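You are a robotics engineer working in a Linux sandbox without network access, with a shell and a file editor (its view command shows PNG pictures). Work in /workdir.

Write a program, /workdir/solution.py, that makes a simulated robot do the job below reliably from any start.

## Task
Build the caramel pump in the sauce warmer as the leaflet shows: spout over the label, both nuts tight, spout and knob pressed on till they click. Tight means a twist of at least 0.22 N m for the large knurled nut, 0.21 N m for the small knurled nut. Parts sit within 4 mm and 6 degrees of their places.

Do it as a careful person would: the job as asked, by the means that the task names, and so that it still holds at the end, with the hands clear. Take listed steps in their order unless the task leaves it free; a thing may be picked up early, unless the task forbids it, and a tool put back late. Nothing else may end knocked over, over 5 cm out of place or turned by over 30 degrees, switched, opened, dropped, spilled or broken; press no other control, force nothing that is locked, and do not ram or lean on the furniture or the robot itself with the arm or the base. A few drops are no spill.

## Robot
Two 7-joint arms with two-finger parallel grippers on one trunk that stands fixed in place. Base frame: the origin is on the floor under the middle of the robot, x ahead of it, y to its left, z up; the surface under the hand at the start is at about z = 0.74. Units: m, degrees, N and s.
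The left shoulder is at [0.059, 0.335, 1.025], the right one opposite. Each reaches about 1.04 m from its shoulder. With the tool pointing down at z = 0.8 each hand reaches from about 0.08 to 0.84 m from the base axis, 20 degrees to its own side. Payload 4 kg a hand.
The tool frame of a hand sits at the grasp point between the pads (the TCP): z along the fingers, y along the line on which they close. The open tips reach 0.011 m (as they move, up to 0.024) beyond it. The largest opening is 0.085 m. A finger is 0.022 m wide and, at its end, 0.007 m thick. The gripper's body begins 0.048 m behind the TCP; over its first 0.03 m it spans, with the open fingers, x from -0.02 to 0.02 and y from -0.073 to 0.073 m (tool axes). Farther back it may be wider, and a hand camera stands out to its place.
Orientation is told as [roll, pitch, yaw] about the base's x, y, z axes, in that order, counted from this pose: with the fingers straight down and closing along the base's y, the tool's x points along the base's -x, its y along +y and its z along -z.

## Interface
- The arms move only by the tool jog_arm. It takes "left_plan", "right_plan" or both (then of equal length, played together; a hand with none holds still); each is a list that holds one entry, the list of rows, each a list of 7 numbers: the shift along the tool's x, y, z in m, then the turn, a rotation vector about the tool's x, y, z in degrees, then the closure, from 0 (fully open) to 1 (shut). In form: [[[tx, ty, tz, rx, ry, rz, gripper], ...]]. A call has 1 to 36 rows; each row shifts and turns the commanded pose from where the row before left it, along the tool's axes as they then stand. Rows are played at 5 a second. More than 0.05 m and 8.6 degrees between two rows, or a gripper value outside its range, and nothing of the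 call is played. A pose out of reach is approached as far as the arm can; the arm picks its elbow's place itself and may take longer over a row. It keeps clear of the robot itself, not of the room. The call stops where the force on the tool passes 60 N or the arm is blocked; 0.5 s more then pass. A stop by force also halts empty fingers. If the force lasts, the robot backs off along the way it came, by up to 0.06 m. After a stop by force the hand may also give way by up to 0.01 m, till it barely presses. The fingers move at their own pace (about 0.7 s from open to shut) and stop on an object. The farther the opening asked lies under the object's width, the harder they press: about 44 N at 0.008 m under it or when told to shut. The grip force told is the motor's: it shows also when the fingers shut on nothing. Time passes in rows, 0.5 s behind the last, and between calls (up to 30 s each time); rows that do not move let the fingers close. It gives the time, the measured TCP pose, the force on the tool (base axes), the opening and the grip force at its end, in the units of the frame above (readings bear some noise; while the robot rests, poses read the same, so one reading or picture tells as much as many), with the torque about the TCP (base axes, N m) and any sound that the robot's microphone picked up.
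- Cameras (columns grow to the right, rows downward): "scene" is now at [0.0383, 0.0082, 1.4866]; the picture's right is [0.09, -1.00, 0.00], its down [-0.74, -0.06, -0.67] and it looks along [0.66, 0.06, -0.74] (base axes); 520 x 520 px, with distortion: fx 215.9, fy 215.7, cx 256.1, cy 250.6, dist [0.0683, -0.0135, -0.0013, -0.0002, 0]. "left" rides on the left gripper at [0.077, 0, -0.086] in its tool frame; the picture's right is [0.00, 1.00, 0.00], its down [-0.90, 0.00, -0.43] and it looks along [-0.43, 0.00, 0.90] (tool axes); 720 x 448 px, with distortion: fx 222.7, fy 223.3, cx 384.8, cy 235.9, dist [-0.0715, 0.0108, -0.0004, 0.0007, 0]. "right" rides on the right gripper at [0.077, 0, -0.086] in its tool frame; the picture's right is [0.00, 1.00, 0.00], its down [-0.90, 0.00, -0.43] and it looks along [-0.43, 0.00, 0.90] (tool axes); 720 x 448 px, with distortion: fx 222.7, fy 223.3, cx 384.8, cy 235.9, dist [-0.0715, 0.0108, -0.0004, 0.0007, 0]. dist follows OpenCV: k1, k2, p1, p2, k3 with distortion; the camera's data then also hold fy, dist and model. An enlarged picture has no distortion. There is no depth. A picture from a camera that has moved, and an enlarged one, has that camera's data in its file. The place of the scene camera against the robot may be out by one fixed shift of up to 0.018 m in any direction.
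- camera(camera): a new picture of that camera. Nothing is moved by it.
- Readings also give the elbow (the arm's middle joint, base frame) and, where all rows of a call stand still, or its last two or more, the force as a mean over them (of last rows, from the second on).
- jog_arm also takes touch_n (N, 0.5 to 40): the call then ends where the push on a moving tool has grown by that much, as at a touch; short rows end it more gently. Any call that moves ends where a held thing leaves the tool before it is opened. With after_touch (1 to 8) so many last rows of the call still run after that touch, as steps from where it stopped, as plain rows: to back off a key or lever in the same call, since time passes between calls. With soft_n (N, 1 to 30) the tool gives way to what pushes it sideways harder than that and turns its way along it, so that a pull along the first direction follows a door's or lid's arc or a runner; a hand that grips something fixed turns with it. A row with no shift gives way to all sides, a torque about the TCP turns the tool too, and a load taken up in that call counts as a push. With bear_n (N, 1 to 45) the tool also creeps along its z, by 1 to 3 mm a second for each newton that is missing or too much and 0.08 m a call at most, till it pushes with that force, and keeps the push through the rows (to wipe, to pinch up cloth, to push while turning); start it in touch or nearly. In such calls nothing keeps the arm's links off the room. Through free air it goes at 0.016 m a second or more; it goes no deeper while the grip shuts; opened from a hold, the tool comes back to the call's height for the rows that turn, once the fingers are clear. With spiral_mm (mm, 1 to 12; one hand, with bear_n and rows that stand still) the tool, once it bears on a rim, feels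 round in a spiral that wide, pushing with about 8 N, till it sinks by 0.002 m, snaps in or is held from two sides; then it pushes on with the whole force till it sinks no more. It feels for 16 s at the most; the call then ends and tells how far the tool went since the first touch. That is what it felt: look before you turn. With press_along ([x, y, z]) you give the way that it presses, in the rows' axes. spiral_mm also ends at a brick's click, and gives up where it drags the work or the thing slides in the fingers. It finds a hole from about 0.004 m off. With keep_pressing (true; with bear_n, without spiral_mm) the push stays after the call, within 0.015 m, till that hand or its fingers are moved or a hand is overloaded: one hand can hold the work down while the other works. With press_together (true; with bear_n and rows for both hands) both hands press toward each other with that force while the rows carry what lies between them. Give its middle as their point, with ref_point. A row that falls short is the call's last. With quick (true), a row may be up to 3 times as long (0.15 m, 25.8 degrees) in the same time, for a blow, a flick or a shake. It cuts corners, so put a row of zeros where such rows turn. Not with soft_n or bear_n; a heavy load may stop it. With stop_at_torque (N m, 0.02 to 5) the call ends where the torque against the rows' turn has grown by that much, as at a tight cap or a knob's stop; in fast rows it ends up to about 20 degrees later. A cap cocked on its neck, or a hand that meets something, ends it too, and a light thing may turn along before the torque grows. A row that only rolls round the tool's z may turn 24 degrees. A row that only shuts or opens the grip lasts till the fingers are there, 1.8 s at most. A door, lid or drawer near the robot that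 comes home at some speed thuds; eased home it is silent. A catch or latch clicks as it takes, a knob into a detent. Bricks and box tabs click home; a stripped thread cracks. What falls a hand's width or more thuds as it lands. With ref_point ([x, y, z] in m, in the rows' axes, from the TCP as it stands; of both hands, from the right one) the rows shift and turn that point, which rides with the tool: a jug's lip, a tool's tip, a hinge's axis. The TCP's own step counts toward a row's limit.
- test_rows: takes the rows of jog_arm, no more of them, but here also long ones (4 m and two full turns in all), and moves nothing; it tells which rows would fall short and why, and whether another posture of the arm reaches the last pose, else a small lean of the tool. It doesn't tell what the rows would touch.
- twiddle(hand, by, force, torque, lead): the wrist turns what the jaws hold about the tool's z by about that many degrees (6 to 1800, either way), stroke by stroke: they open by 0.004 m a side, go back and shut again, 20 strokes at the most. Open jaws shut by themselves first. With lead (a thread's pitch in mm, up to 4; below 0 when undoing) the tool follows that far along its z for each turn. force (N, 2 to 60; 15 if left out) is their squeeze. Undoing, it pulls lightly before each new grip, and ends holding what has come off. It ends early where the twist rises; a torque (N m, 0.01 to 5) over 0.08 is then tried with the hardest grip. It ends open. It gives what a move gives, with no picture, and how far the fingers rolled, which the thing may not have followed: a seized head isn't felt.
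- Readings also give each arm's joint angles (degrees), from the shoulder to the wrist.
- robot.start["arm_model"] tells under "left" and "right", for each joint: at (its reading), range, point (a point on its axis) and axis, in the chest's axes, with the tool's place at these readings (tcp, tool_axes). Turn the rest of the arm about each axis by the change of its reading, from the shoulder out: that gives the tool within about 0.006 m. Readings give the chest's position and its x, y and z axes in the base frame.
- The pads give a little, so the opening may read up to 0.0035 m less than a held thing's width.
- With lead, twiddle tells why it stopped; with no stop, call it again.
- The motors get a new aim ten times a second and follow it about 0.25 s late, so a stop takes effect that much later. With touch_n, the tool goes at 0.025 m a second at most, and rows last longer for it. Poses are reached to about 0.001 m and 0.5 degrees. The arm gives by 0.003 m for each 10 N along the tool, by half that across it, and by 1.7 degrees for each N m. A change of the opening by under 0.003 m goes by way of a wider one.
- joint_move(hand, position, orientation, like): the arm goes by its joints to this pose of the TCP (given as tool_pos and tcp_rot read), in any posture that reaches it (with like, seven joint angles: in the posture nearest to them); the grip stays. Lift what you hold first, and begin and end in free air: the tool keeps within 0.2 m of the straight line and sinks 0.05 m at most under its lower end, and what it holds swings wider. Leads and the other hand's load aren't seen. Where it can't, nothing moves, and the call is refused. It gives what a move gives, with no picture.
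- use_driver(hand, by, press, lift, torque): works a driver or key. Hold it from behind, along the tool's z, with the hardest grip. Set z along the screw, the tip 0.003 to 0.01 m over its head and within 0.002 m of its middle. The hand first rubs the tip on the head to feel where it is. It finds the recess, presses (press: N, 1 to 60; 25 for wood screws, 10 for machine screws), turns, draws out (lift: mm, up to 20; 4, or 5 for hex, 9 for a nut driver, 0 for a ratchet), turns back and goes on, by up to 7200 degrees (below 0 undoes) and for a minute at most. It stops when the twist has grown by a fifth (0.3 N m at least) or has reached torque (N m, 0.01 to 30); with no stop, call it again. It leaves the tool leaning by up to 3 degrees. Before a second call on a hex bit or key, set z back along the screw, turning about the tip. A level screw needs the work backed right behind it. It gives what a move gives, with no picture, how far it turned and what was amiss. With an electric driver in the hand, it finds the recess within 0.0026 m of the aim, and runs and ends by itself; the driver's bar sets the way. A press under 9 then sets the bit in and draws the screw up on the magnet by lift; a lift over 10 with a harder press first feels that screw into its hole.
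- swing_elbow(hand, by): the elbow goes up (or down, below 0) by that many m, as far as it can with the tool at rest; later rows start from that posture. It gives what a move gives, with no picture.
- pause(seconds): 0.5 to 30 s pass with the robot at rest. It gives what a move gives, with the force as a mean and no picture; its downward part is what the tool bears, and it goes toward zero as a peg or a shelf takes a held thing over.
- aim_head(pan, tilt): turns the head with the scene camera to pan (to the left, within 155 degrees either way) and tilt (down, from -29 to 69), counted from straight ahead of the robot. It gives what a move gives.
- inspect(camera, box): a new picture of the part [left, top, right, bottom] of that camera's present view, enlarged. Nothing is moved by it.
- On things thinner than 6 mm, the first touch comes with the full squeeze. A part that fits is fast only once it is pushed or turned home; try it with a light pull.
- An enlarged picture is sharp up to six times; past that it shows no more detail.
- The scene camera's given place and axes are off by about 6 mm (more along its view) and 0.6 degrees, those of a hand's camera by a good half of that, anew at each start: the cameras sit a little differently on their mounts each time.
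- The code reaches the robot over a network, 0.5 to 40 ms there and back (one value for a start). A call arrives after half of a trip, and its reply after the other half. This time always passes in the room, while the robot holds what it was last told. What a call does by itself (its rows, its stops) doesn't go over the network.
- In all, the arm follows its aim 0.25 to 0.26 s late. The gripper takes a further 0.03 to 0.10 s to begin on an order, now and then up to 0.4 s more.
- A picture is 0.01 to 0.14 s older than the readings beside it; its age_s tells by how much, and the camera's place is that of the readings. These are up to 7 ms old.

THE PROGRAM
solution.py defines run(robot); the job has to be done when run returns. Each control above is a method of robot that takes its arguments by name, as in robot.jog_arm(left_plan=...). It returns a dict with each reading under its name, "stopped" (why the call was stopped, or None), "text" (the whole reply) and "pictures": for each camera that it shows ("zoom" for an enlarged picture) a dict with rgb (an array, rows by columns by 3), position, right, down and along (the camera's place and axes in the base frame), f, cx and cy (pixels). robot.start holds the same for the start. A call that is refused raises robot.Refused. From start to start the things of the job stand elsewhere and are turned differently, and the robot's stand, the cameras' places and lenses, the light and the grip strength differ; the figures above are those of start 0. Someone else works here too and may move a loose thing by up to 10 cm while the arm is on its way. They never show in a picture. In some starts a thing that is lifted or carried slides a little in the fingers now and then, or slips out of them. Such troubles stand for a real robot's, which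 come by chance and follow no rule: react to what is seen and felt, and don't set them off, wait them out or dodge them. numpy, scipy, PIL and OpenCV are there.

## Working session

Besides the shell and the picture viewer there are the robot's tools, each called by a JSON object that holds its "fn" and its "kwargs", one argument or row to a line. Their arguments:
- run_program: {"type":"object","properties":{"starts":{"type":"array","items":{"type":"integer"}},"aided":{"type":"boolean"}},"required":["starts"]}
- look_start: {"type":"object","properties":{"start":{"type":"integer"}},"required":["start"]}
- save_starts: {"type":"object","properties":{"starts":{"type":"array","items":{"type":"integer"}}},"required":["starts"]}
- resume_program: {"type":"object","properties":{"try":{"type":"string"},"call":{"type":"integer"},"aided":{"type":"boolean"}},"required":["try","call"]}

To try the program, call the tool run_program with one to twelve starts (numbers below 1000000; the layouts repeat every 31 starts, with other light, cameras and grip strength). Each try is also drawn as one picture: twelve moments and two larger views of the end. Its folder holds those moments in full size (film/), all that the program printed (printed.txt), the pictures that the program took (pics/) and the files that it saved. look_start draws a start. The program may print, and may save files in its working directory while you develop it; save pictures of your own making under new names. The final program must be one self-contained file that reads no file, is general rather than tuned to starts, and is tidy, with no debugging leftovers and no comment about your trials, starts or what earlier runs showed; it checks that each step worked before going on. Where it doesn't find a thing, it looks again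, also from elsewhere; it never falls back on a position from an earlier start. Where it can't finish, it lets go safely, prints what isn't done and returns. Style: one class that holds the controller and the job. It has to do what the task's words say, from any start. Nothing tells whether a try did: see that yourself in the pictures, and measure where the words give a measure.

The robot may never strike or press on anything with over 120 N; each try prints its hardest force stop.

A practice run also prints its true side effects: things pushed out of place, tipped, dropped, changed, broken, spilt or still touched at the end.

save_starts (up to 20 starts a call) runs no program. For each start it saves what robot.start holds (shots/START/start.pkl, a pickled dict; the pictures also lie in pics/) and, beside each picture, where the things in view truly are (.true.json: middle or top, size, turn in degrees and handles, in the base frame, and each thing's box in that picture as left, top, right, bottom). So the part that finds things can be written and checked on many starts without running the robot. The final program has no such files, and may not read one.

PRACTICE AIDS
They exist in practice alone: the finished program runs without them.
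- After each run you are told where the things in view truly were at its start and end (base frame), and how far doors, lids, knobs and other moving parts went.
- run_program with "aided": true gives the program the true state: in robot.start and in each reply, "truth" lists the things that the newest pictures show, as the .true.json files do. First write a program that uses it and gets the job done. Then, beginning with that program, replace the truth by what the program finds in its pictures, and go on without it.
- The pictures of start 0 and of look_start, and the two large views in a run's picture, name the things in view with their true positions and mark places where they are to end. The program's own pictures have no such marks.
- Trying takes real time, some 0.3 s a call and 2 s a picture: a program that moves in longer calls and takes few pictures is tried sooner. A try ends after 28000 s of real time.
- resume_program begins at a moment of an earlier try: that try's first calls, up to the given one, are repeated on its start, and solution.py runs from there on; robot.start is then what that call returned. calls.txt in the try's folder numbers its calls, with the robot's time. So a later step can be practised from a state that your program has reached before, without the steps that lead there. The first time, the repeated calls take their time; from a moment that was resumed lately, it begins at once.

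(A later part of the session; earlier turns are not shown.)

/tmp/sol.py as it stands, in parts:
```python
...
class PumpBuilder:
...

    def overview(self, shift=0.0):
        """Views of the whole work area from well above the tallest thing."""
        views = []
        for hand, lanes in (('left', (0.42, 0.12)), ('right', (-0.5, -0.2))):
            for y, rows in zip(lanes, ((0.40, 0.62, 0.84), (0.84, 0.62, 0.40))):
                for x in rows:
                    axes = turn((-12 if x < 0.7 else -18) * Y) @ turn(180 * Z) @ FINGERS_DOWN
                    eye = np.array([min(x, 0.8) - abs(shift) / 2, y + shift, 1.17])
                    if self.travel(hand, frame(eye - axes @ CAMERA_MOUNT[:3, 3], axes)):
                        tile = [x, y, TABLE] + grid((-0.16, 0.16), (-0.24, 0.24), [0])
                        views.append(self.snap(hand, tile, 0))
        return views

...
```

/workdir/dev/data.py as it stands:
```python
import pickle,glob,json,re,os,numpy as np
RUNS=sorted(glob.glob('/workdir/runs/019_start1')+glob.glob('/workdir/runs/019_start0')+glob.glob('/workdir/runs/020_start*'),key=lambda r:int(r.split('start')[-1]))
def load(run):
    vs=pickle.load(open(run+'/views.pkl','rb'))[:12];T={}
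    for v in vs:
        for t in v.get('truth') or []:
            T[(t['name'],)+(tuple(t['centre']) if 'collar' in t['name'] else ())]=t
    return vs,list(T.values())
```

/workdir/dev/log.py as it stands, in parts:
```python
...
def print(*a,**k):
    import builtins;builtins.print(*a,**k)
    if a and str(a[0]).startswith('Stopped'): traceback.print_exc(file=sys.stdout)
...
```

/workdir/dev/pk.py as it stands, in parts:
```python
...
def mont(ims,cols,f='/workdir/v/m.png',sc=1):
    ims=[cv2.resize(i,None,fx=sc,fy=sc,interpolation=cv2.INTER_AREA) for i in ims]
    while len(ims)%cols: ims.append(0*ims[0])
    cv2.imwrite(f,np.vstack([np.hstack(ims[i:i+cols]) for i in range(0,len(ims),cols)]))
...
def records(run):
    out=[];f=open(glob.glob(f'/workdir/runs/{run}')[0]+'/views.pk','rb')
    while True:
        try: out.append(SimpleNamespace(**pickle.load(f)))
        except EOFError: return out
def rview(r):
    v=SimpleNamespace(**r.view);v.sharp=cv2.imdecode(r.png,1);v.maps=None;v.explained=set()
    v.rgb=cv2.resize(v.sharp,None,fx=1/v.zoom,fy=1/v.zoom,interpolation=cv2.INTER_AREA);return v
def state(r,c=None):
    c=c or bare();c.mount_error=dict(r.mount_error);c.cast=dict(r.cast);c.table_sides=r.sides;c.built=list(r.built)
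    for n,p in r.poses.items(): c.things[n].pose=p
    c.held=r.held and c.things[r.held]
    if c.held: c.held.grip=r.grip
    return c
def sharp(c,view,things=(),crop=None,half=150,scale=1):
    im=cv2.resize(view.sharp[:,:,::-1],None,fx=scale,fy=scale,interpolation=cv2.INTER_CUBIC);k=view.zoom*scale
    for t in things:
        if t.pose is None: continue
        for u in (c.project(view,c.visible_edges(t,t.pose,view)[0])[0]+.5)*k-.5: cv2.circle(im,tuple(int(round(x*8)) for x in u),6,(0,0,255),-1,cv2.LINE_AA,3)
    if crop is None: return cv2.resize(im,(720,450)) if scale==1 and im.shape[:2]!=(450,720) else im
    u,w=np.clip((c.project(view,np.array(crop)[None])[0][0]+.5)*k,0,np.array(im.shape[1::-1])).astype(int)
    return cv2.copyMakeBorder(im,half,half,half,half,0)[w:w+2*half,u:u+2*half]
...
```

{"fn": "run_program", "kwargs": {
  "starts": [248,249,250,251,252,253,254,255,256,257],
  "aided": false
}}

```text
start 248: the program ran to its end; ended at 1079 s after 452 calls; force stops 0; side effects: none; picture: runs/033_start248/film.png
truly, at the start (base frame, m): sauce well middle [0.406, 0.068, 0.787], turned -169.0 degrees; pump body middle [0.546, 0.436, 0.796], turned -117.0 degrees; large valve ball middle [0.453, -0.092, 0.749], turned 60.0 degrees; small valve ball middle [0.747, -0.206, 0.746], turned -148.0 degrees; pump spring middle [0.391, -0.178, 0.767], turned -170.0 degrees; pump plunger middle [0.642, -0.25, 0.784], turned 129.0 degrees; pump cover middle [0.564, 0.218, 0.745], turned -97.0 degrees; portion collar middle [0.739, -0.046, 0.746], turned -73.0 degrees; portion collar middle [0.591, -0.137, 0.746], turned -7.0 degrees; large knurled nut middle [0.859, -0.206, 0.749], turned -64.0 degrees; small knurled nut middle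 [0.661, -0.106, 0.749], turned -123.0 degrees; pump spout middle [0.683, -0.363, 0.749], turned 128.0 degrees; brown pump knob middle [0.818, -0.102, 0.752], turned 34.0 degrees; drying board middle [0.525, -0.225, 0.753], turned -90.0 degrees
truly, at the end (base frame, m): sauce well middle [0.61, 0.04, 0.799], turned 91.0 degrees; pump body middle [0.611, 0.041, 0.812], turned -89.0 degrees; large valve ball middle [0.639, 0.041, 0.775], turned -32.0 degrees; pump spring middle [0.639, 0.041, 0.813], turned 125.0 degrees; pump plunger middle [0.639, 0.042, 0.885], turned 156.0 degrees; pump cover middle [0.61, 0.04, 0.852], turned -89.0 degrees; portion collar middle [0.639, 0.041, 0.893], turned -65.0 degrees; portion collar middle [0.639, 0.042, 0.881], turned -4.0 degrees; large knurled nut middle [0.639, 0.041, 0.866], turned -59.0 degrees; small knurled nut middle [0.575, 0.04, 0.866], turned -153.0 degrees; pump spout middle [0.535, 0.039, 0.888], turned -89.0 degrees; brown pump knob middle [0.639, 0.042, 0.93], turned 48.0 degrees
_n': 5} None snap  bear
445 1065s lower knob True h-seat 0.0 [-2.2, 0.2, 5.0]
451 1073s review knob True [85. 73. 60. 57.] - |body - |plunger -
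The pump is built.
452 1079s end cpu 154 81 pics 353 MB

start 249: the program ran to its end; ended at 1047 s after 439 calls; force stops 0; side effects: none; picture: runs/033_start249/film.png
truly, at the start (base frame, m): sauce well middle [0.628, 0.076, 0.787], turned 40.0 degrees; pump body middle [0.461, 0.019, 0.796], turned -120.0 degrees; large valve ball middle [0.636, -0.193, 0.749], turned 92.0 degrees; small valve ball middle [0.428, -0.507, 0.758], turned -26.0 degrees; pump spring middle [0.764, -0.314, 0.767], turned 29.0 degrees; pump plunger middle [0.445, -0.422, 0.784], turned 119.0 degrees; pump cover middle [0.567, 0.297, 0.745], turned 92.0 degrees; portion collar middle [0.839, -0.227, 0.746], turned -125.0 degrees; portion collar middle [0.418, -0.511, 0.746], turned -50.0 degrees; large knurled nut middle [0.905, -0.277, 0.749], turned -27.0 degrees; small knurled nut middle [0.685, -0.455, 0.749], turned 4.0 degrees; pump spout middle [0.698, -0.358, 0.749], turned -176.0 degrees; brown pump knob middle [0.407, -0.234, 0.752], turned -144.0 degrees; drying board middle [0.575, -0.375, 0.753], turned -90.0 degrees
truly, at the end (base frame, m): sauce well middle [0.66, -0.11, 0.799], turned 89.0 degrees; pump body middle [0.66, -0.11, 0.812], turned -92.0 degrees; small valve ball middle [0.624, -0.108, 0.772], turned -3.0 degrees; pump spring middle [0.688, -0.111, 0.813], turned 57.0 degrees; pump plunger middle [0.688, -0.111, 0.885], turned 85.0 degrees; pump cover middle [0.66, -0.11, 0.852], turned -92.0 degrees; portion collar middle [0.688, -0.111, 0.881], turned -128.0 degrees; portion collar middle [0.688, -0.111, 0.893], turned 32.0 degrees; large knurled nut middle [0.688, -0.111, 0.866], turned -1.0 degrees; small knurled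 nut middle [0.624, -0.109, 0.866], turned 20.0 degrees; pump spout middle [0.584, -0.109, 0.888], turned -90.0 degrees; brown pump knob middle [0.688, -0.111, 0.93], turned 111.0 degrees; red tape gun middle [0.468, 0.844, 0.769], turned -70.0 degrees; drying board middle [0.575, -0.375, 0.753], turned -90.0 degrees
_n': 5} None snap  bear
432 1030s lower knob True h-seat 0.2 [-0.4, 1.2, 4.3]
438 1042s review knob True [78. 70. 54. 50.] - |body - |plunger -
The pump is built.
439 1047s end cpu 152 80 pics 351 MB

start 250: the program ran to its end; ended at 1046 s after 433 calls; force stops 0; side effects: none; picture: runs/033_start250/film.png
truly, at the start (base frame, m): sauce well middle [0.42, 0.042, 0.787], turned -160.0 degrees; pump body middle [0.668, 0.283, 0.796], turned -100.0 degrees; large valve ball middle [0.684, -0.004, 0.761], turned -148.0 degrees; small valve ball middle [0.487, -0.294, 0.746], turned -124.0 degrees; pump spring middle [0.827, -0.3, 0.767], turned -86.0 degrees; pump plunger middle [0.878, -0.189, 0.784], turned -124.0 degrees; pump cover middle [0.544, 0.408, 0.745], turned -144.0 degrees; portion collar middle [0.684, -0.439, 0.746], turned -35.0 degrees; portion collar middle [0.685, -0.227, 0.746], turned 12.0 degrees; large knurled nut middle [0.733, 0.198, 0.749], turned 53.0 degrees; small knurled nut middle [0.743, 0.111, 0.749], turned -67.0 degrees; pump spout middle [0.437, -0.139, 0.749], turned -156.0 degrees; brown pump knob middle [0.68, -0.365, 0.752], turned 16.0 degrees; drying board middle [0.575, -0.275, 0.753], turned -90.0 degrees; leaflet middle [0.903, 0.273, 0.873], turned -94.0 degrees
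truly, at the end (base frame, m): sauce well middle [0.659, -0.011, 0.799], turned 90.0 degrees; pump body middle [0.66, -0.011, 0.812], turned -89.0 degrees; small valve ball middle [0.624, -0.012, 0.772], turned -98.0 degrees; pump spring middle [0.688, -0.011, 0.813], turned -53.0 degrees; pump plunger middle [0.687, -0.011, 0.885], turned -109.0 degrees; pump cover middle [0.659, -0.011, 0.852], turned -89.0 degrees; portion collar middle [0.688, -0.01, 0.893], turned 17.0 degrees; portion collar middle [0.688, -0.011, 0.881], turned 23.0 degrees; large knurled nut middle [0.688, -0.011, 0.866], turned 33.0 degrees; small knurled nut middle [0.624, -0.011, 0.866], turned -48.0 degrees; pump spout middle [0.584, -0.011, 0.888], turned -90.0 degrees; brown pump knob middle [0.687, -0.011, 0.93], turned 43.0 degrees
_n': 5} None snap  bear
426 1032s lower knob True h-seat 0.0 [-0.6, 0.3, 4.2]
432 1040s review knob True [84. 78. 60. 57.] - |body - |plunger -
The pump is built.
433 1046s end cpu 154 84 pics 351 MB

start 251: the program ran to its end; ended at 1613 s after 674 calls; force stops 0; side effects: none; picture: runs/033_start251/film.png
truly, at the start (base frame, m): sauce well middle [0.497, 0.122, 0.787], turned -93.0 degrees; pump body middle [0.634, 0.243, 0.796], turned 88.0 degrees; large valve ball middle [0.555, -0.392, 0.757], turned -136.0 degrees; pump spring middle [0.636, -0.092, 0.767], turned 156.0 degrees; pump plunger middle [0.667, -0.173, 0.784], turned -77.0 degrees; pump cover middle [0.51, 0.445, 0.745], turned 16.0 degrees; portion collar middle [0.673, -0.268, 0.746], turned 56.0 degrees; portion collar middle [0.71, -0.423, 0.746], turned -125.0 degrees; large knurled nut middle [0.8, -0.1, 0.749], turned 132.0 degrees; small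 knurled nut middle [0.409, 0.013, 0.749], turned 22.0 degrees; pump spout middle [0.425, -0.109, 0.749], turned -173.0 degrees; brown pump knob middle [0.76, -0.301, 0.752], turned 81.0 degrees; drying board middle [0.565, -0.315, 0.753], turned -99.0 degrees
truly, at the end (base frame, m): sauce well middle [0.611, -0.011, 0.799], turned -90.0 degrees; pump body middle [0.611, -0.011, 0.812], turned -90.0 degrees; large valve ball middle [0.639, -0.01, 0.775], turned -150.0 degrees; pump spring middle [0.639, -0.01, 0.813], turned 100.0 degrees; pump plunger middle [0.64, -0.011, 0.885], turned -62.0 degrees; pump cover middle [0.612, -0.011, 0.852], turned -89.0 degrees; portion collar middle [0.64, -0.011, 0.893], turned 107.0 degrees; portion collar middle [0.64, -0.011, 0.881], turned -73.0 degrees; large knurled nut middle [0.639, -0.011, 0.866], turned 141.0 degrees; small knurled nut middle [0.575, -0.011, 0.866], turned 34.0 degrees; pump spout middle [0.535, -0.011, 0.888], turned -90.0 degrees; brown pump knob middle [0.64, -0.01, 0.93], turned 108.0 degrees; drying board middle [0.565, -0.315, 0.753], turned -99.0 degrees
_n': 5} None snap  bear
667 1600s lower knob True h-seat 0.1 [-0.3, 1.2, 5.7]
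673 1608s review knob True [85. 77. 60. 58.] - |body - |plunger -
The pump is built.
674 1614s end cpu 174 92 pics 354 MB

start 252: the program ran to its end; ended at 723 s after 339 calls; force stops 0; side effects: none; picture: runs/033_start252/film.png
truly, at the start (base frame, m): sauce well middle [0.447, -0.013, 0.787], turned -9.0 degrees; pump body middle [0.506, 0.111, 0.796], turned -79.0 degrees; large valve ball middle [0.409, -0.277, 0.757], turned -177.0 degrees; small valve ball middle [0.479, -0.12, 0.746], turned -107.0 degrees; pump spring middle [0.741, -0.271, 0.767], turned -130.0 degrees; pump plunger middle [0.637, -0.236, 0.784], turned -88.0 degrees; pump cover middle [0.618, 0.33, 0.745], turned -179.0 degrees; portion collar middle [0.77, -0.212, 0.746], turned 17.0 degrees; portion collar middle [0.658, -0.14, 0.746], turned -24.0 degrees; large knurled nut middle [0.787, -0.457, 0.749], turned 168.0 degrees; small knurled nut middle [0.578, -0.244, 0.749], turned -22.0 degrees; pump spout middle [0.581, -0.443, 0.749], turned 10.0 degrees; brown pump knob middle [0.701, -0.328, 0.752], turned 14.0 degrees; drying board middle [0.429, -0.297, 0.753], turned -92.0 degrees
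truly, at the end (base frame, m): sauce well middle [0.611, -0.06, 0.799], turned -90.0 degrees; pump body middle [0.611, -0.059, 0.812], turned -90.0 degrees; large valve ball middle [0.639, -0.059, 0.775], turned -57.0 degrees; pump spring middle [0.639, -0.06, 0.813], turned -112.0 degrees; pump plunger middle [0.639, -0.053, 0.886], turned -77.0 degrees; pump cover middle [0.611, -0.048, 0.866], turned -96.0 degrees; portion collar middle [0.77, -0.212, 0.746], turned 17.0 degrees; portion collar middle [0.658, -0.14, 0.746], turned -24.0 degrees; large knurled nut middle [0.787, -0.457, 0.749], turned 168.0 degrees; small knurled nut middle [0.578, -0.244, 0.749], turned -22.0 degrees; pump spout middle [0.581, -0.443, 0.749], turned 10.0 degrees; brown pump knob middle [0.701, -0.328, 0.752], turned 14.0 degrees; red tape gun middle [0.417, 0.895, 0.769], turned -70.0 degrees; drying board middle [0.429, -0.297, 0.753], turned -92.0 degrees
~~~~~~~~~~~~~~^^^
  File "solution.py", line 1565, in plan_drag
    raise RuntimeError(f'no hand gets at the {thing.name}')
RuntimeError: no hand gets at the cover
339 723s end cpu 167 91 pics 384 MB

start 253: the program ran to its end; ended at 1391 s after 621 calls; force stops 0; side effects: none; picture: runs/033_start253/film.png
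truly, at the start (base frame, m): sauce well middle [0.517, 0.015, 0.787], turned -49.0 degrees; pump body middle [0.607, 0.19, 0.796], turned 12.0 degrees; large valve ball middle [0.555, -0.141, 0.749], turned 119.0 degrees; small valve ball middle [0.488, -0.471, 0.746], turned 129.0 degrees; pump spring middle [0.676, -0.275, 0.752], turned 89.0 degrees; pump plunger middle [0.473, -0.239, 0.784], turned -148.0 degrees; pump cover middle [0.618, 0.371, 0.745], turned 15.0 degrees; portion collar middle [0.51, -0.191, 0.746], turned 111.0 degrees; portion collar middle [0.845, -0.476, 0.746], turned 146.0 degrees; large knurled nut middle [0.754, -0.194, 0.749], turned -114.0 degrees; small knurled nut middle [0.742, -0.363, 0.749], turned 136.0 degrees; pump spout middle [0.769, -0.326, 0.749], turned 50.0 degrees; brown pump knob middle [0.658, -0.507, 0.752], turned -100.0 degrees; drying board middle [0.605, -0.31, 0.753], turned -91.0 degrees
truly, at the end (base frame, m): sauce well middle [0.661, -0.06, 0.799], turned -91.0 degrees; pump body middle [0.661, -0.06, 0.812], turned -91.0 degrees; large valve ball middle [0.689, -0.061, 0.775], turned 87.0 degrees; small valve ball middle [0.625, -0.059, 0.772], turned 163.0 degrees; pump spring middle [0.69, -0.061, 0.813], turned -98.0 degrees; pump plunger middle [0.69, -0.061, 0.885], turned 177.0 degrees; pump cover middle [0.661, -0.061, 0.852], turned -91.0 degrees; portion collar middle [0.69, -0.061, 0.893], turned 64.0 degrees; portion collar middle [0.69, -0.062, 0.881], turned -174.0 degrees; large knurled nut middle [0.689, -0.061, 0.866], turned -88.0 degrees; small knurled nut middle [0.625, -0.059, 0.866], turned 105.0 degrees; pump spout middle [0.586, -0.06, 0.888], turned -89.0 degrees; brown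 pump knob middle [0.69, -0.061, 0.93], turned -55.0 degrees; red tape gun middle [0.467, 0.895, 0.769], turned -70.0 degrees
': 5} None snap  bear
614 1377s lower knob True h-seat -0.2 [-0.3, 1.0, 4.7]
620 1386s review knob True [54. 46. 34. 30.] - |body - |plunger -
The pump is built.
621 1391s end cpu 225 105 pics 408 MB

start 254: the program ran to its end; ended at 1083 s after 454 calls; force stops 0; side effects: none; picture: runs/033_start254/film.png
truly, at the start (base frame, m): sauce well middle [0.656, 0.125, 0.787], turned -179.0 degrees; pump body middle [0.541, 0.256, 0.796], turned -71.0 degrees; large valve ball middle [0.742, -0.264, 0.749], turned 91.0 degrees; small valve ball middle [0.616, -0.353, 0.746], turned -19.0 degrees; pump spring middle [0.697, -0.303, 0.767], turned -159.0 degrees; pump plunger middle [0.787, -0.092, 0.784], turned -87.0 degrees; pump cover middle [0.484, 0.411, 0.745], turned 89.0 degrees; portion collar middle [0.764, -0.193, 0.746], turned -16.0 degrees; portion collar middle [0.62, -0.439, 0.746], turned 112.0 degrees; large knurled nut middle [0.663, -0.145, 0.749], turned -109.0 degrees; small knurled nut middle [0.465, -0.018, 0.749], turned -163.0 degrees; pump spout middle [0.804, -0.353, 0.749], turned -54.0 degrees; brown pump knob middle [0.651, -0.225, 0.752], turned 169.0 degrees; drying board middle [0.525, -0.275, 0.753], turned -90.0 degrees
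truly, at the end (base frame, m): sauce well middle [0.611, -0.01, 0.799], turned -91.0 degrees; pump body middle [0.61, -0.01, 0.812], turned -92.0 degrees; large valve ball middle [0.638, -0.01, 0.775], turned -177.0 degrees; small valve ball middle [0.574, -0.008, 0.772], turned 8.0 degrees; pump spring middle [0.638, -0.011, 0.813], turned -151.0 degrees; pump plunger middle [0.638, -0.011, 0.885], turned -76.0 degrees; pump cover middle [0.61, -0.009, 0.852], turned -92.0 degrees; portion collar middle [0.638, -0.011, 0.881], turned -33.0 degrees; portion collar middle [0.639, -0.011, 0.893], turned 171.0 degrees; large knurled nut middle [0.638, -0.011, 0.866], turned -138.0 degrees; small knurled nut middle [0.574, -0.009, 0.866], turned 175.0 degrees; pump spout middle [0.535, -0.009, 0.888], turned -90.0 degrees; brown pump knob middle [0.638, -0.011, 0.93], turned -177.0 degrees
_n': 5} None snap  bear
447 1069s lower knob True h-seat 0.3 [-1.5, 0.6, 4.7]
453 1078s review knob True [83. 71. 58. 55.] - |body - |plunger -
The pump is built.
454 1083s end cpu 169 84 pics 360 MB

start 255: the program ran to its end; ended at 1098 s after 457 calls; force stops 0; side effects: none; picture: runs/033_start255/film.png
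truly, at the start (base frame, m): sauce well middle [0.45, 0.285, 0.787], turned -45.0 degrees; pump body middle [0.603, 0.191, 0.796], turned 156.0 degrees; large valve ball middle [0.782, -0.336, 0.749], turned -156.0 degrees; small valve ball middle [0.726, -0.14, 0.746], turned -135.0 degrees; pump spring middle [0.624, -0.462, 0.767], turned -155.0 degrees; pump plunger middle [0.874, -0.149, 0.784], turned 131.0 degrees; pump cover middle [0.702, 0.169, 0.745], turned 177.0 degrees; portion collar middle [0.452, 0.01, 0.746], turned 55.0 degrees; portion collar middle [0.622, -0.281, 0.746], turned -80.0 degrees; large knurled nut middle [0.621, -0.154, 0.749], turned 65.0 degrees; small knurled nut middle [0.393, -0.142, 0.749], turned 165.0 degrees; pump spout middle [0.616, -0.366, 0.749], turned 178.0 degrees; brown pump knob middle [0.775, -0.208, 0.752], turned 71.0 degrees; drying board middle [0.525, -0.275, 0.753], turned -90.0 degrees; leaflet middle [0.886, 0.16, 0.873], turned -93.0 degrees
truly, at the end (base frame, m): sauce well middle [0.611, -0.01, 0.799], turned -90.0 degrees; pump body middle [0.611, -0.01, 0.812], turned -89.0 degrees; large valve ball middle [0.639, -0.009, 0.775], turned -130.0 degrees; small valve ball middle [0.575, -0.012, 0.772], turned -65.0 degrees; pump spring middle [0.638, -0.01, 0.813], turned -121.0 degrees; pump plunger middle [0.639, -0.01, 0.885], turned 163.0 degrees; pump cover middle [0.611, -0.01, 0.852], turned -88.0 degrees; portion collar middle [0.64, -0.01, 0.893], turned -160.0 degrees; portion collar middle [0.639, -0.01, 0.881], turned -23.0 degrees; large knurled nut middle [0.639, -0.01, 0.866], turned 66.0 degrees; small knurled nut middle [0.575, -0.011, 0.866], turned 146.0 degrees; pump spout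 middle [0.535, -0.011, 0.888], turned -90.0 degrees; brown pump knob middle [0.639, -0.01, 0.93], turned 86.0 degrees
n': 5} None snap  bear
450 1084s lower knob True h-seat 0.1 [-0.9, -0.3, 4.1]
456 1093s review knob True [75. 68. 52. 48.] - |body - |plunger -
The pump is built.
457 1098s end cpu 159 83 pics 353 MB

start 256: the program ran to its end; ended at 1196 s after 487 calls; force stops 0; side effects: none; picture: runs/033_start256/film.png
truly, at the start (base frame, m): sauce well middle [0.766, 0.148, 0.787], turned -180.0 degrees; pump body middle [0.462, 0.141, 0.796], turned 110.0 degrees; large valve ball middle [0.479, 0.06, 0.749], turned -29.0 degrees; small valve ball middle [0.62, -0.129, 0.746], turned -167.0 degrees; pump spring middle [0.429, -0.381, 0.752], turned -87.0 degrees; pump plunger middle [0.645, -0.207, 0.784], turned 15.0 degrees; pump cover middle [0.617, 0.276, 0.745], turned 52.0 degrees; portion collar middle [0.702, -0.291, 0.746], turned 71.0 degrees; portion collar middle [0.715, -0.172, 0.746], turned 167.0 degrees; large knurled nut middle [0.57, -0.17, 0.749], turned 97.0 degrees; small knurled nut middle [0.879, -0.116, 0.749], turned -73.0 degrees; pump spout middle [0.431, -0.184, 0.752], turned 3.0 degrees; brown pump knob middle [0.662, -0.352, 0.752], turned 55.0 degrees; drying board middle [0.485, -0.275, 0.753], turned -87.0 degrees
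truly, at the end (base frame, m): sauce well middle [0.66, -0.01, 0.799], turned -89.0 degrees; pump body middle [0.66, -0.011, 0.812], turned -89.0 degrees; large valve ball middle [0.688, -0.011, 0.775], turned -109.0 degrees; pump spring middle [0.689, -0.009, 0.813], turned -162.0 degrees; pump plunger middle [0.688, -0.01, 0.885], turned -108.0 degrees; pump cover middle [0.659, -0.01, 0.852], turned -89.0 degrees; portion collar middle [0.688, -0.01, 0.893], turned 98.0 degrees; portion collar middle [0.688, -0.01, 0.881], turned -158.0 degrees; large knurled nut middle [0.688, -0.01, 0.866], turned 115.0 degrees; small knurled nut middle [0.624, -0.011, 0.866], turned -39.0 degrees; pump spout middle [0.584, -0.011, 0.888], turned -90.0 degrees; brown pump knob middle [0.688, -0.01, 0.93], turned 86.0 degrees
': 5} None snap  bear
480 1181s lower knob True h-seat -0.0 [-0.9, -0.7, 4.5]
486 1190s review knob True [81. 73. 57. 52.] - |body - |plunger -
The pump is built.
487 1196s end cpu 186 96 pics 355 MB

start 257: the program ran to its end; ended at 1116 s after 490 calls; force stops 0; side effects: none; picture: runs/033_start257/film.png
truly, at the start (base frame, m): sauce well middle [0.38, -0.149, 0.787], turned 136.0 degrees; pump body middle [0.626, 0.102, 0.796], turned -135.0 degrees; large valve ball middle [0.461, -0.249, 0.749], turned 60.0 degrees; small valve ball middle [0.352, -0.545, 0.746], turned -41.0 degrees; pump spring middle [0.626, -0.313, 0.767], turned -175.0 degrees; pump plunger middle [0.762, -0.176, 0.784], turned 89.0 degrees; pump cover middle [0.437, 0.173, 0.745], turned 55.0 degrees; portion collar middle [0.766, -0.391, 0.746], turned -31.0 degrees; portion collar middle [0.734, -0.438, 0.746], turned -86.0 degrees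; large knurled nut middle [0.709, -0.309, 0.749], turned -99.0 degrees; small knurled nut middle [0.445, -0.309, 0.749], turned 96.0 degrees; pump spout middle [0.603, -0.406, 0.749], turned 125.0 degrees; brown pump knob middle [0.82, -0.485, 0.752], turned 50.0 degrees; drying board middle [0.525, -0.425, 0.753], turned -90.0 degrees
truly, at the end (base frame, m): sauce well middle [0.61, -0.16, 0.799], turned 89.0 degrees; pump body middle [0.611, -0.16, 0.812], turned -92.0 degrees; large valve ball middle [0.639, -0.161, 0.775], turned -67.0 degrees; small valve ball middle [0.575, -0.159, 0.772], turned 1.0 degrees; pump spring middle [0.639, -0.16, 0.813], turned -168.0 degrees; pump plunger middle [0.639, -0.161, 0.885], turned 101.0 degrees; pump cover middle [0.612, -0.161, 0.852], turned -91.0 degrees; portion collar middle [0.639, -0.161, 0.881], turned 23.0 degrees; portion collar middle [0.639, -0.161, 0.893], turned -37.0 degrees; large knurled nut middle [0.639, -0.161, 0.866], turned -111.0 degrees; small knurled nut middle [0.575, -0.159, 0.866], turned 94.0 degrees; pump spout middle [0.535, -0.159, 0.888], turned -90.0 degrees; brown pump knob middle [0.639, -0.161, 0.93], turned 85.0 degrees; red tape gun middle [0.418, 0.794, 0.769], turned -70.0 degrees; drying board middle [0.525, -0.425, 0.753], turned -90.0 degrees; shipping label middle [0.605, 0.85, 0.815], turned -90.0 degrees
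_n': 5} None snap  bear
483 1102s lower knob True h-seat 0.2 [-0.4, 0.8, 4.0]
489 1111s review knob True [78. 66. 52. 50.] - |body - |plunger -
The pump is built.
490 1116s end cpu 164 88 pics 351 MB
```

```bash
cd /workdir; sed -n '/===== spring/,$p' runs/033_start252/log.txt | cut -c1-200 | head -50
```

```text
162 346s ===== spring cpu 78
164 351s study spring True 0.91 v1 moved 1 -
164 351s plan spring right final [639.5 -59.9 841. ] tilt 0>0 pad [ 0.  0. 44.] 7s
172 367s pick spring True gap 24.1 
182 381s lower spring True h-seat 55.4 [-0.2, 0.9, 0.5]
188 389s review spring True [0. 0. 0.] - |body -
188 389s ===== plunger cpu 86
190 394s study plunger True 0.92 v1 moved 0 -
190 394s plan plunger right final [639.3 -60.2 841. ] tilt 0>0 pad [ 0.  0. 66.] 12s
200 417s pick plunger True gap 9.9 
204 426s lower plunger True h-seat -0.0 [-0.2, 0.6, 4.1]
210 434s review plunger True [42. 36. 36. 34.] - |body -
210 434s ===== cover cpu 100
215 447s study cover True 0.88 v1 moved 1 -
215 447s plan cover left final [611. -60. 860.] tilt 0>0 pad [-8.  0.  5.] 1s
224 462s pick cover True gap 55.9 
226 468s   ! jog_arm {} stopped in row 3 (left hand): the held thing left the tool; the commanded pose is now the    settle
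The cover slipped out of the fingers.
256 518s stock dard:87 cver:17 knob:87 flar:90 slar:89 sout:61 lnut:77 snut:77
262 544s study cover True 0.21 v2 moved 91 -
288 588s stock dard:89 cver:17 knob:87 flar:91 slar:79 sout:63 lnut:81 snut:72
294 620s study cover True 0.22 v2 moved 91 -
294 620s plan cover right relay [375.1 -35.1 740.1] tilt 38>10 pad [-8.  0.  5.] 1s
The fingers did not close on the cover.
305 639s pick cover False gap 64.5 
309 647s study cover True 0.20 v2 moved 1 -
309 647s plan cover right relay [530.  147.  740.1] tilt 39>10 pad [-8.  0.  5.] 1s
The cover is no longer seen where it was.
312 656s pick cover False gap 64.5 
316 668s study cover True 0.26 v2 moved 8 -
316 668s plan cover right relay [375.1 -35.1 740.1] tilt 26>10 pad [-8.  0.  5.] 1s
The fingers did not close on the cover.
325 684s pick cover False gap 64.4 
329 692s study cover True 0.26 v2 moved 0 -
329 692s plan cover right relay [530.  147.  740.1] tilt 26>10 pad [-8.  0.  5.] 1s
The cover is no longer seen where it was.
332 700s pick cover False gap 64.4 
336 711s study cover True 0.25 v2 moved 0 -
336 711s plan cover left relay [530.  147.  740.1] tilt 26>10 pad [-8.  0.  5.] 1s
The cover cannot be taken where it lies.
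Stopped: no hand gets at the cover. Not done: cover, small nut, large nut, spout, first collar, second collar, knob.
Traceback (most recent call last):
  File "solution.py", line 1886, in build
    self.install(step)
    ~~~~~~~~~~~~^^^^^^
  File "solution.py", line 1988, in install
    super().install(step)
    ~~~~~~~~~~~~~~~^^^^^^
  File "solution.py", line 1870, in install
    if self.bring(thing, step):
```

```bash
cd /workdir; for s in 251 253 256 257; do d=runs/033_start$s; echo "## $s"; grep -v "^[0-9]* [0-9]*s \(=====\|calib\|inhand\|end\|stock\)" $d/log.txt | grep -v "thud  set_fingers\|snap  bear\|rose to the torque\|set_down True\|tighten True\|pick .* True\|lower .* True\|review .* True\|study .* True 0\.[6-9][0-9] v1 moved [0-3] \|pump is built\|plan spout .* relay\|plan .* final" | sed 's/stopped in row \([0-9]*\) (.* hand): the force on the tool changed by as much as was asked; the/touch r\1/' | cut -c1-150 | head -40; done
```

```text
## 251
51 160s study spout True 0.59 v1 moved 0 -
55 168s study spring True 0.55 v2 moved 1 -
59 180s balls swapped False - -
64 198s study well True 0.95 v1 moved 82 -
107 280s lower body False h-seat 88.6 [-0.8, 0.5, 3.6]
The body did not go in.
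115 298s lower body False h-seat 88.5 [-0.1, 0.3, 4.6]
The body did not go in.
124 317s lower body False h-seat 88.5 [-0.5, 1.1, 4.0]
The body did not go in.
131 334s lower body False h-seat 87.7 [-1.0, 1.9, 3.7]
The body did not go in.
138 351s lower body False h-seat 87.3 [-0.3, 1.6, 3.7]
The body did not go in.
142 362s   ! jog_arm {'touch_n': 3} touch r4 c   sink
146 368s study body True 0.91 v1 moved 11 -
161 405s lower body False h-seat 88.4 [-0.2, 1.7, 2.9]
The body did not go in.
169 423s lower body False h-seat 87.9 [-0.8, 1.2, 4.4]
The body did not go in.
177 441s lower body False h-seat 87.4 [-0.5, 1.8, 4.0]
The body did not go in.
186 460s lower body False h-seat 87.0 [-0.4, 1.9, 3.5]
The body did not go in.
198 487s lower body False h-seat 86.4 [-0.6, 1.5, 4.0]
The body did not go in.
202 498s   ! jog_arm {'touch_n': 3} touch r5 c   sink
206 504s study body True 0.91 v1 moved 11 -
229 556s lower body False h-seat 86.9 [-0.4, 1.5, 3.1]
The body did not go in.
239 581s lower body False h-seat 86.4 [-0.8, 1.6, 4.2]
The body did not go in.
248 605s lower body False h-seat 86.8 [0.3, 1.7, 2.9]
The body did not go in.
256 623s lower body False h-seat 87.0 [-0.2, 0.8, 3.4]
The body did not go in.
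265 647s lower body False h-seat 85.9 [-0.8, 2.1, 3.2]
The body did not go in.
270 660s   ! jog_arm {'touch_n': 3} touch r4 c   sink
276 672s study body True 0.92 v1 moved 30 -
## 253
53 167s study spout True 0.53 v2 moved 1 -
57 177s study spring True 0.55 v2 moved 1 -
61 186s balls swapped False - -
65 196s study well True 0.79 v2 moved 0 -
104 269s   ! jog_arm {} stopped in row 10 (left hand): the held thing left the tool; the commanded pose is now the   travel
The body slipped out of the fingers.
109 277s plan body left relay [576. 150. 740.] tilt 0>0 pad [ 28.   0. 104.] 3s
118 294s   ! jog_arm {} stopped in row 12 (left hand): the held thing left the tool; the commanded pose is now the   travel
The body slipped out of the fingers.
205 436s study spring True 0.46 v2 moved 1 -
205 436s plan spring right relay [ 700.  -287.5  752. ] tilt 2>0 pad [ 0.  0. 44.] 6s
218 464s   ! jog_arm {'touch_n': 3} touch r7    sink
224 476s study spring True 0.50 v2 moved 1 -
224 476s plan spring right relay [ 700.  -287.5  752. ] tilt 10>0 pad [ 0.  0. 44.] 5s
235 496s   ! jog_arm {'touch_n': 3} touch r4    sink
239 503s study spring True 0.42 v1 moved 3 -
259 540s   ! jog_arm {'touch_n': 3} touch r3    sink
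259 540s lower spring False h-seat 83.6 [-0.3, 0.2, -0.8]
The spring did not go in.
269 550s   ! jog_arm {'touch_n': 3} touch r3    sink
269 550s lower spring False h-seat 83.9 [-0.5, -0.3, 1.3]
The spring did not go in.
278 558s   ! jog_arm {'touch_n': 3} touch r3    sink
278 558s lower spring False h-seat 84.1 [0.0, -0.9, -0.1]
The spring did not go in.
284 564s   ! jog_arm {'touch_n': 3} touch r3    sink
284 564s lower spring False h-seat 84.0 [-0.1, 0.1, -0.4]
The spring did not go in.
364 708s study small nut True 0.63 v2 moved 1 -
412 890s   ! jog_arm {} stopped in row 13 (right hand): the held thing left the tool; the commanded pose is now th   travel
The large nut slipped out of the fingers.
417 904s plan large nut right relay [ 470. -299.  762.] tilt 45>45 pad [0. 0. 9.] 6s
433 939s   ! jog_arm {'touch_n': 3} touch r6    sink
437 947s study large nut True 0.59 v1 moved 2 -
437 947s plan large nut right relay [ 470.  -300.   740.1] tilt 52>40 pad [0. 0. 9.] 6s
448 974s   ! jog_arm {'touch_n': 3} touch r6    sink
463 1006s   ! jog_arm {'touch_n': 5} touch r7    sink
463 1006s lower large nut False h-seat 50.9 [0.3, 0.6, 0.0]
The large nut did not go in.
467 1012s   ! jog_arm {'touch_n': 5} touch r6    sink
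## 256
51 162s study spout True 0.57 v2 moved 3 -
55 173s study spring True 0.49 v2 moved 2 -
57 178s study large ball True 0.58 v1 moved 1 -
59 182s balls swapped False - -
115 298s study small ball True 0.58 v1 moved 1 -
162 373s study spring True 0.50 v2 moved 0 -
162 373s plan spring right relay [ 387.5 -380.   752. ] tilt 16>15 pad [ 0.  0. 44.] 7s
The spring slipped out of the fingers.
177 404s study spring True 0.52 v2 moved 1 -
177 404s plan spring right relay [ 379.4 -399.4  752. ] tilt 15>15 pad [ 0.  0. 44.] 7s
188 429s   ! jog_arm {'touch_n': 3} touch r6    sink
192 434s study spring True 0.46 v1 moved 1 -
229 504s   ! jog_arm {} stopped in row 13 (right hand): the held thing left the tool; the commanded pose is now th   travel
The plunger slipped out of the fingers.
376 971s study spout True 0.53 v2 moved 1 -
386 1002s   ! jog_arm {} stopped in row 12 (right hand): the held thing left the tool; the commanded pose is now th   travel
The spout slipped out of the fingers.
## 257
53 163s balls swapped False - -
334 834s study spout True 0.62 v2 moved 0 -
348 871s   ! jog_arm {'touch_n': 3} touch r6    sink
398 966s   ! jog_arm {} stopped in row 13 (right hand): the held thing left the tool; the commanded pose is now th   travel
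The first collar slipped out of the fingers.
The knob is no longer seen where it was.
459 1066s pick knob False gap 44.9 
461 1068s study knob False [ 819.8 -484.7  740.1] -
```

```bash
cd /workdir/dev; sed -n '/===== well/,/===== small ball/p' ../runs/033_start251/log.txt | grep -v "did not go in\|lower body False" | cut -c1-160; cat > y3.py <<'E'
from pk import *
R=records('033_start251');ims=[]
for r in R:
    if 75<r.n<310 and r.tag[0]!='overview':
        c=state(r);v=rview(r);im=sharp(c,v,[c.things[n] for n in('well','body','warmer')]);cv2.putText(im,f'{r.n} {r.tag[0]} {r.tag[2]} {v.hand}',(5,20),0,.7,(0,255,255),2);ims.append(im)
print(len(ims));mont(ims[:6]+ims[-6:],3,sc=.85)
E
python3 y3.py
```

```text
59 180s ===== well cpu 61
64 198s study well True 0.95 v1 moved 82 -
64 198s plan well left final [610.4  -9.7 752. ] tilt 0>0 pad [ 0.  0. 84.] 2s
72 211s pick well True gap 56.0 
80 226s lower well True h-seat 0.5 [0.1, 0.3, -0.9]
86 235s review well True [92. 76. 50. 40.] -
86 235s ===== body cpu 69
88 240s study body True 0.92 v1 moved 1 -
88 240s plan body left final [610.7 -10.6 756. ] tilt 15>15 pad [ 28.   0. 104.] 1s
99 256s pick body True gap 31.3 
142 362s   ! jog_arm {'touch_n': 3} stopped in row 4 (left hand): the force on the tool changed by as much as was asked; the c   sink
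144 364s set_down True
146 368s study body True 0.91 v1 moved 11 -
146 368s plan body left final [610.7 -10.6 756. ] tilt 15>15 pad [ 28.   0. 104.] 0s
155 383s pick body True gap 31.1 
202 498s   ! jog_arm {'touch_n': 3} stopped in row 5 (left hand): the force on the tool changed by as much as was asked; the c   sink
204 500s set_down True
206 504s study body True 0.91 v1 moved 11 -
206 504s plan body left final [610.7 -10.6 756. ] tilt 45>45 pad [ 28.   0. 104.] 0s
216 521s pick body True gap 31.4 
270 660s   ! jog_arm {'touch_n': 3} stopped in row 4 (left hand): the force on the tool changed by as much as was asked; the c   sink
272 663s set_down True
276 672s study body True 0.92 v1 moved 30 -
276 672s plan body left final [610.7 -10.6 756. ] tilt 15>15 pad [ 28.   0. 104.] 0s
286 686s pick body True gap 31.3 
334 801s   ! jog_arm {'touch_n': 3} stopped in row 5 (left hand): the force on the tool changed by as much as was asked; the c   sink
336 803s set_down True
338 807s study body True 0.89 v1 moved 13 -
338 807s plan body left final [610.7 -10.6 756. ] tilt 15>15 pad [ 28.   0. 104.] 0s
346 821s pick body True gap 31.2 
354 842s lower body True h-seat -0.3 [-1.2, -0.8, 3.6]
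360 853s review body True [80. 56. 53. 49.] -
360 853s ===== small ball cpu 86
11
```

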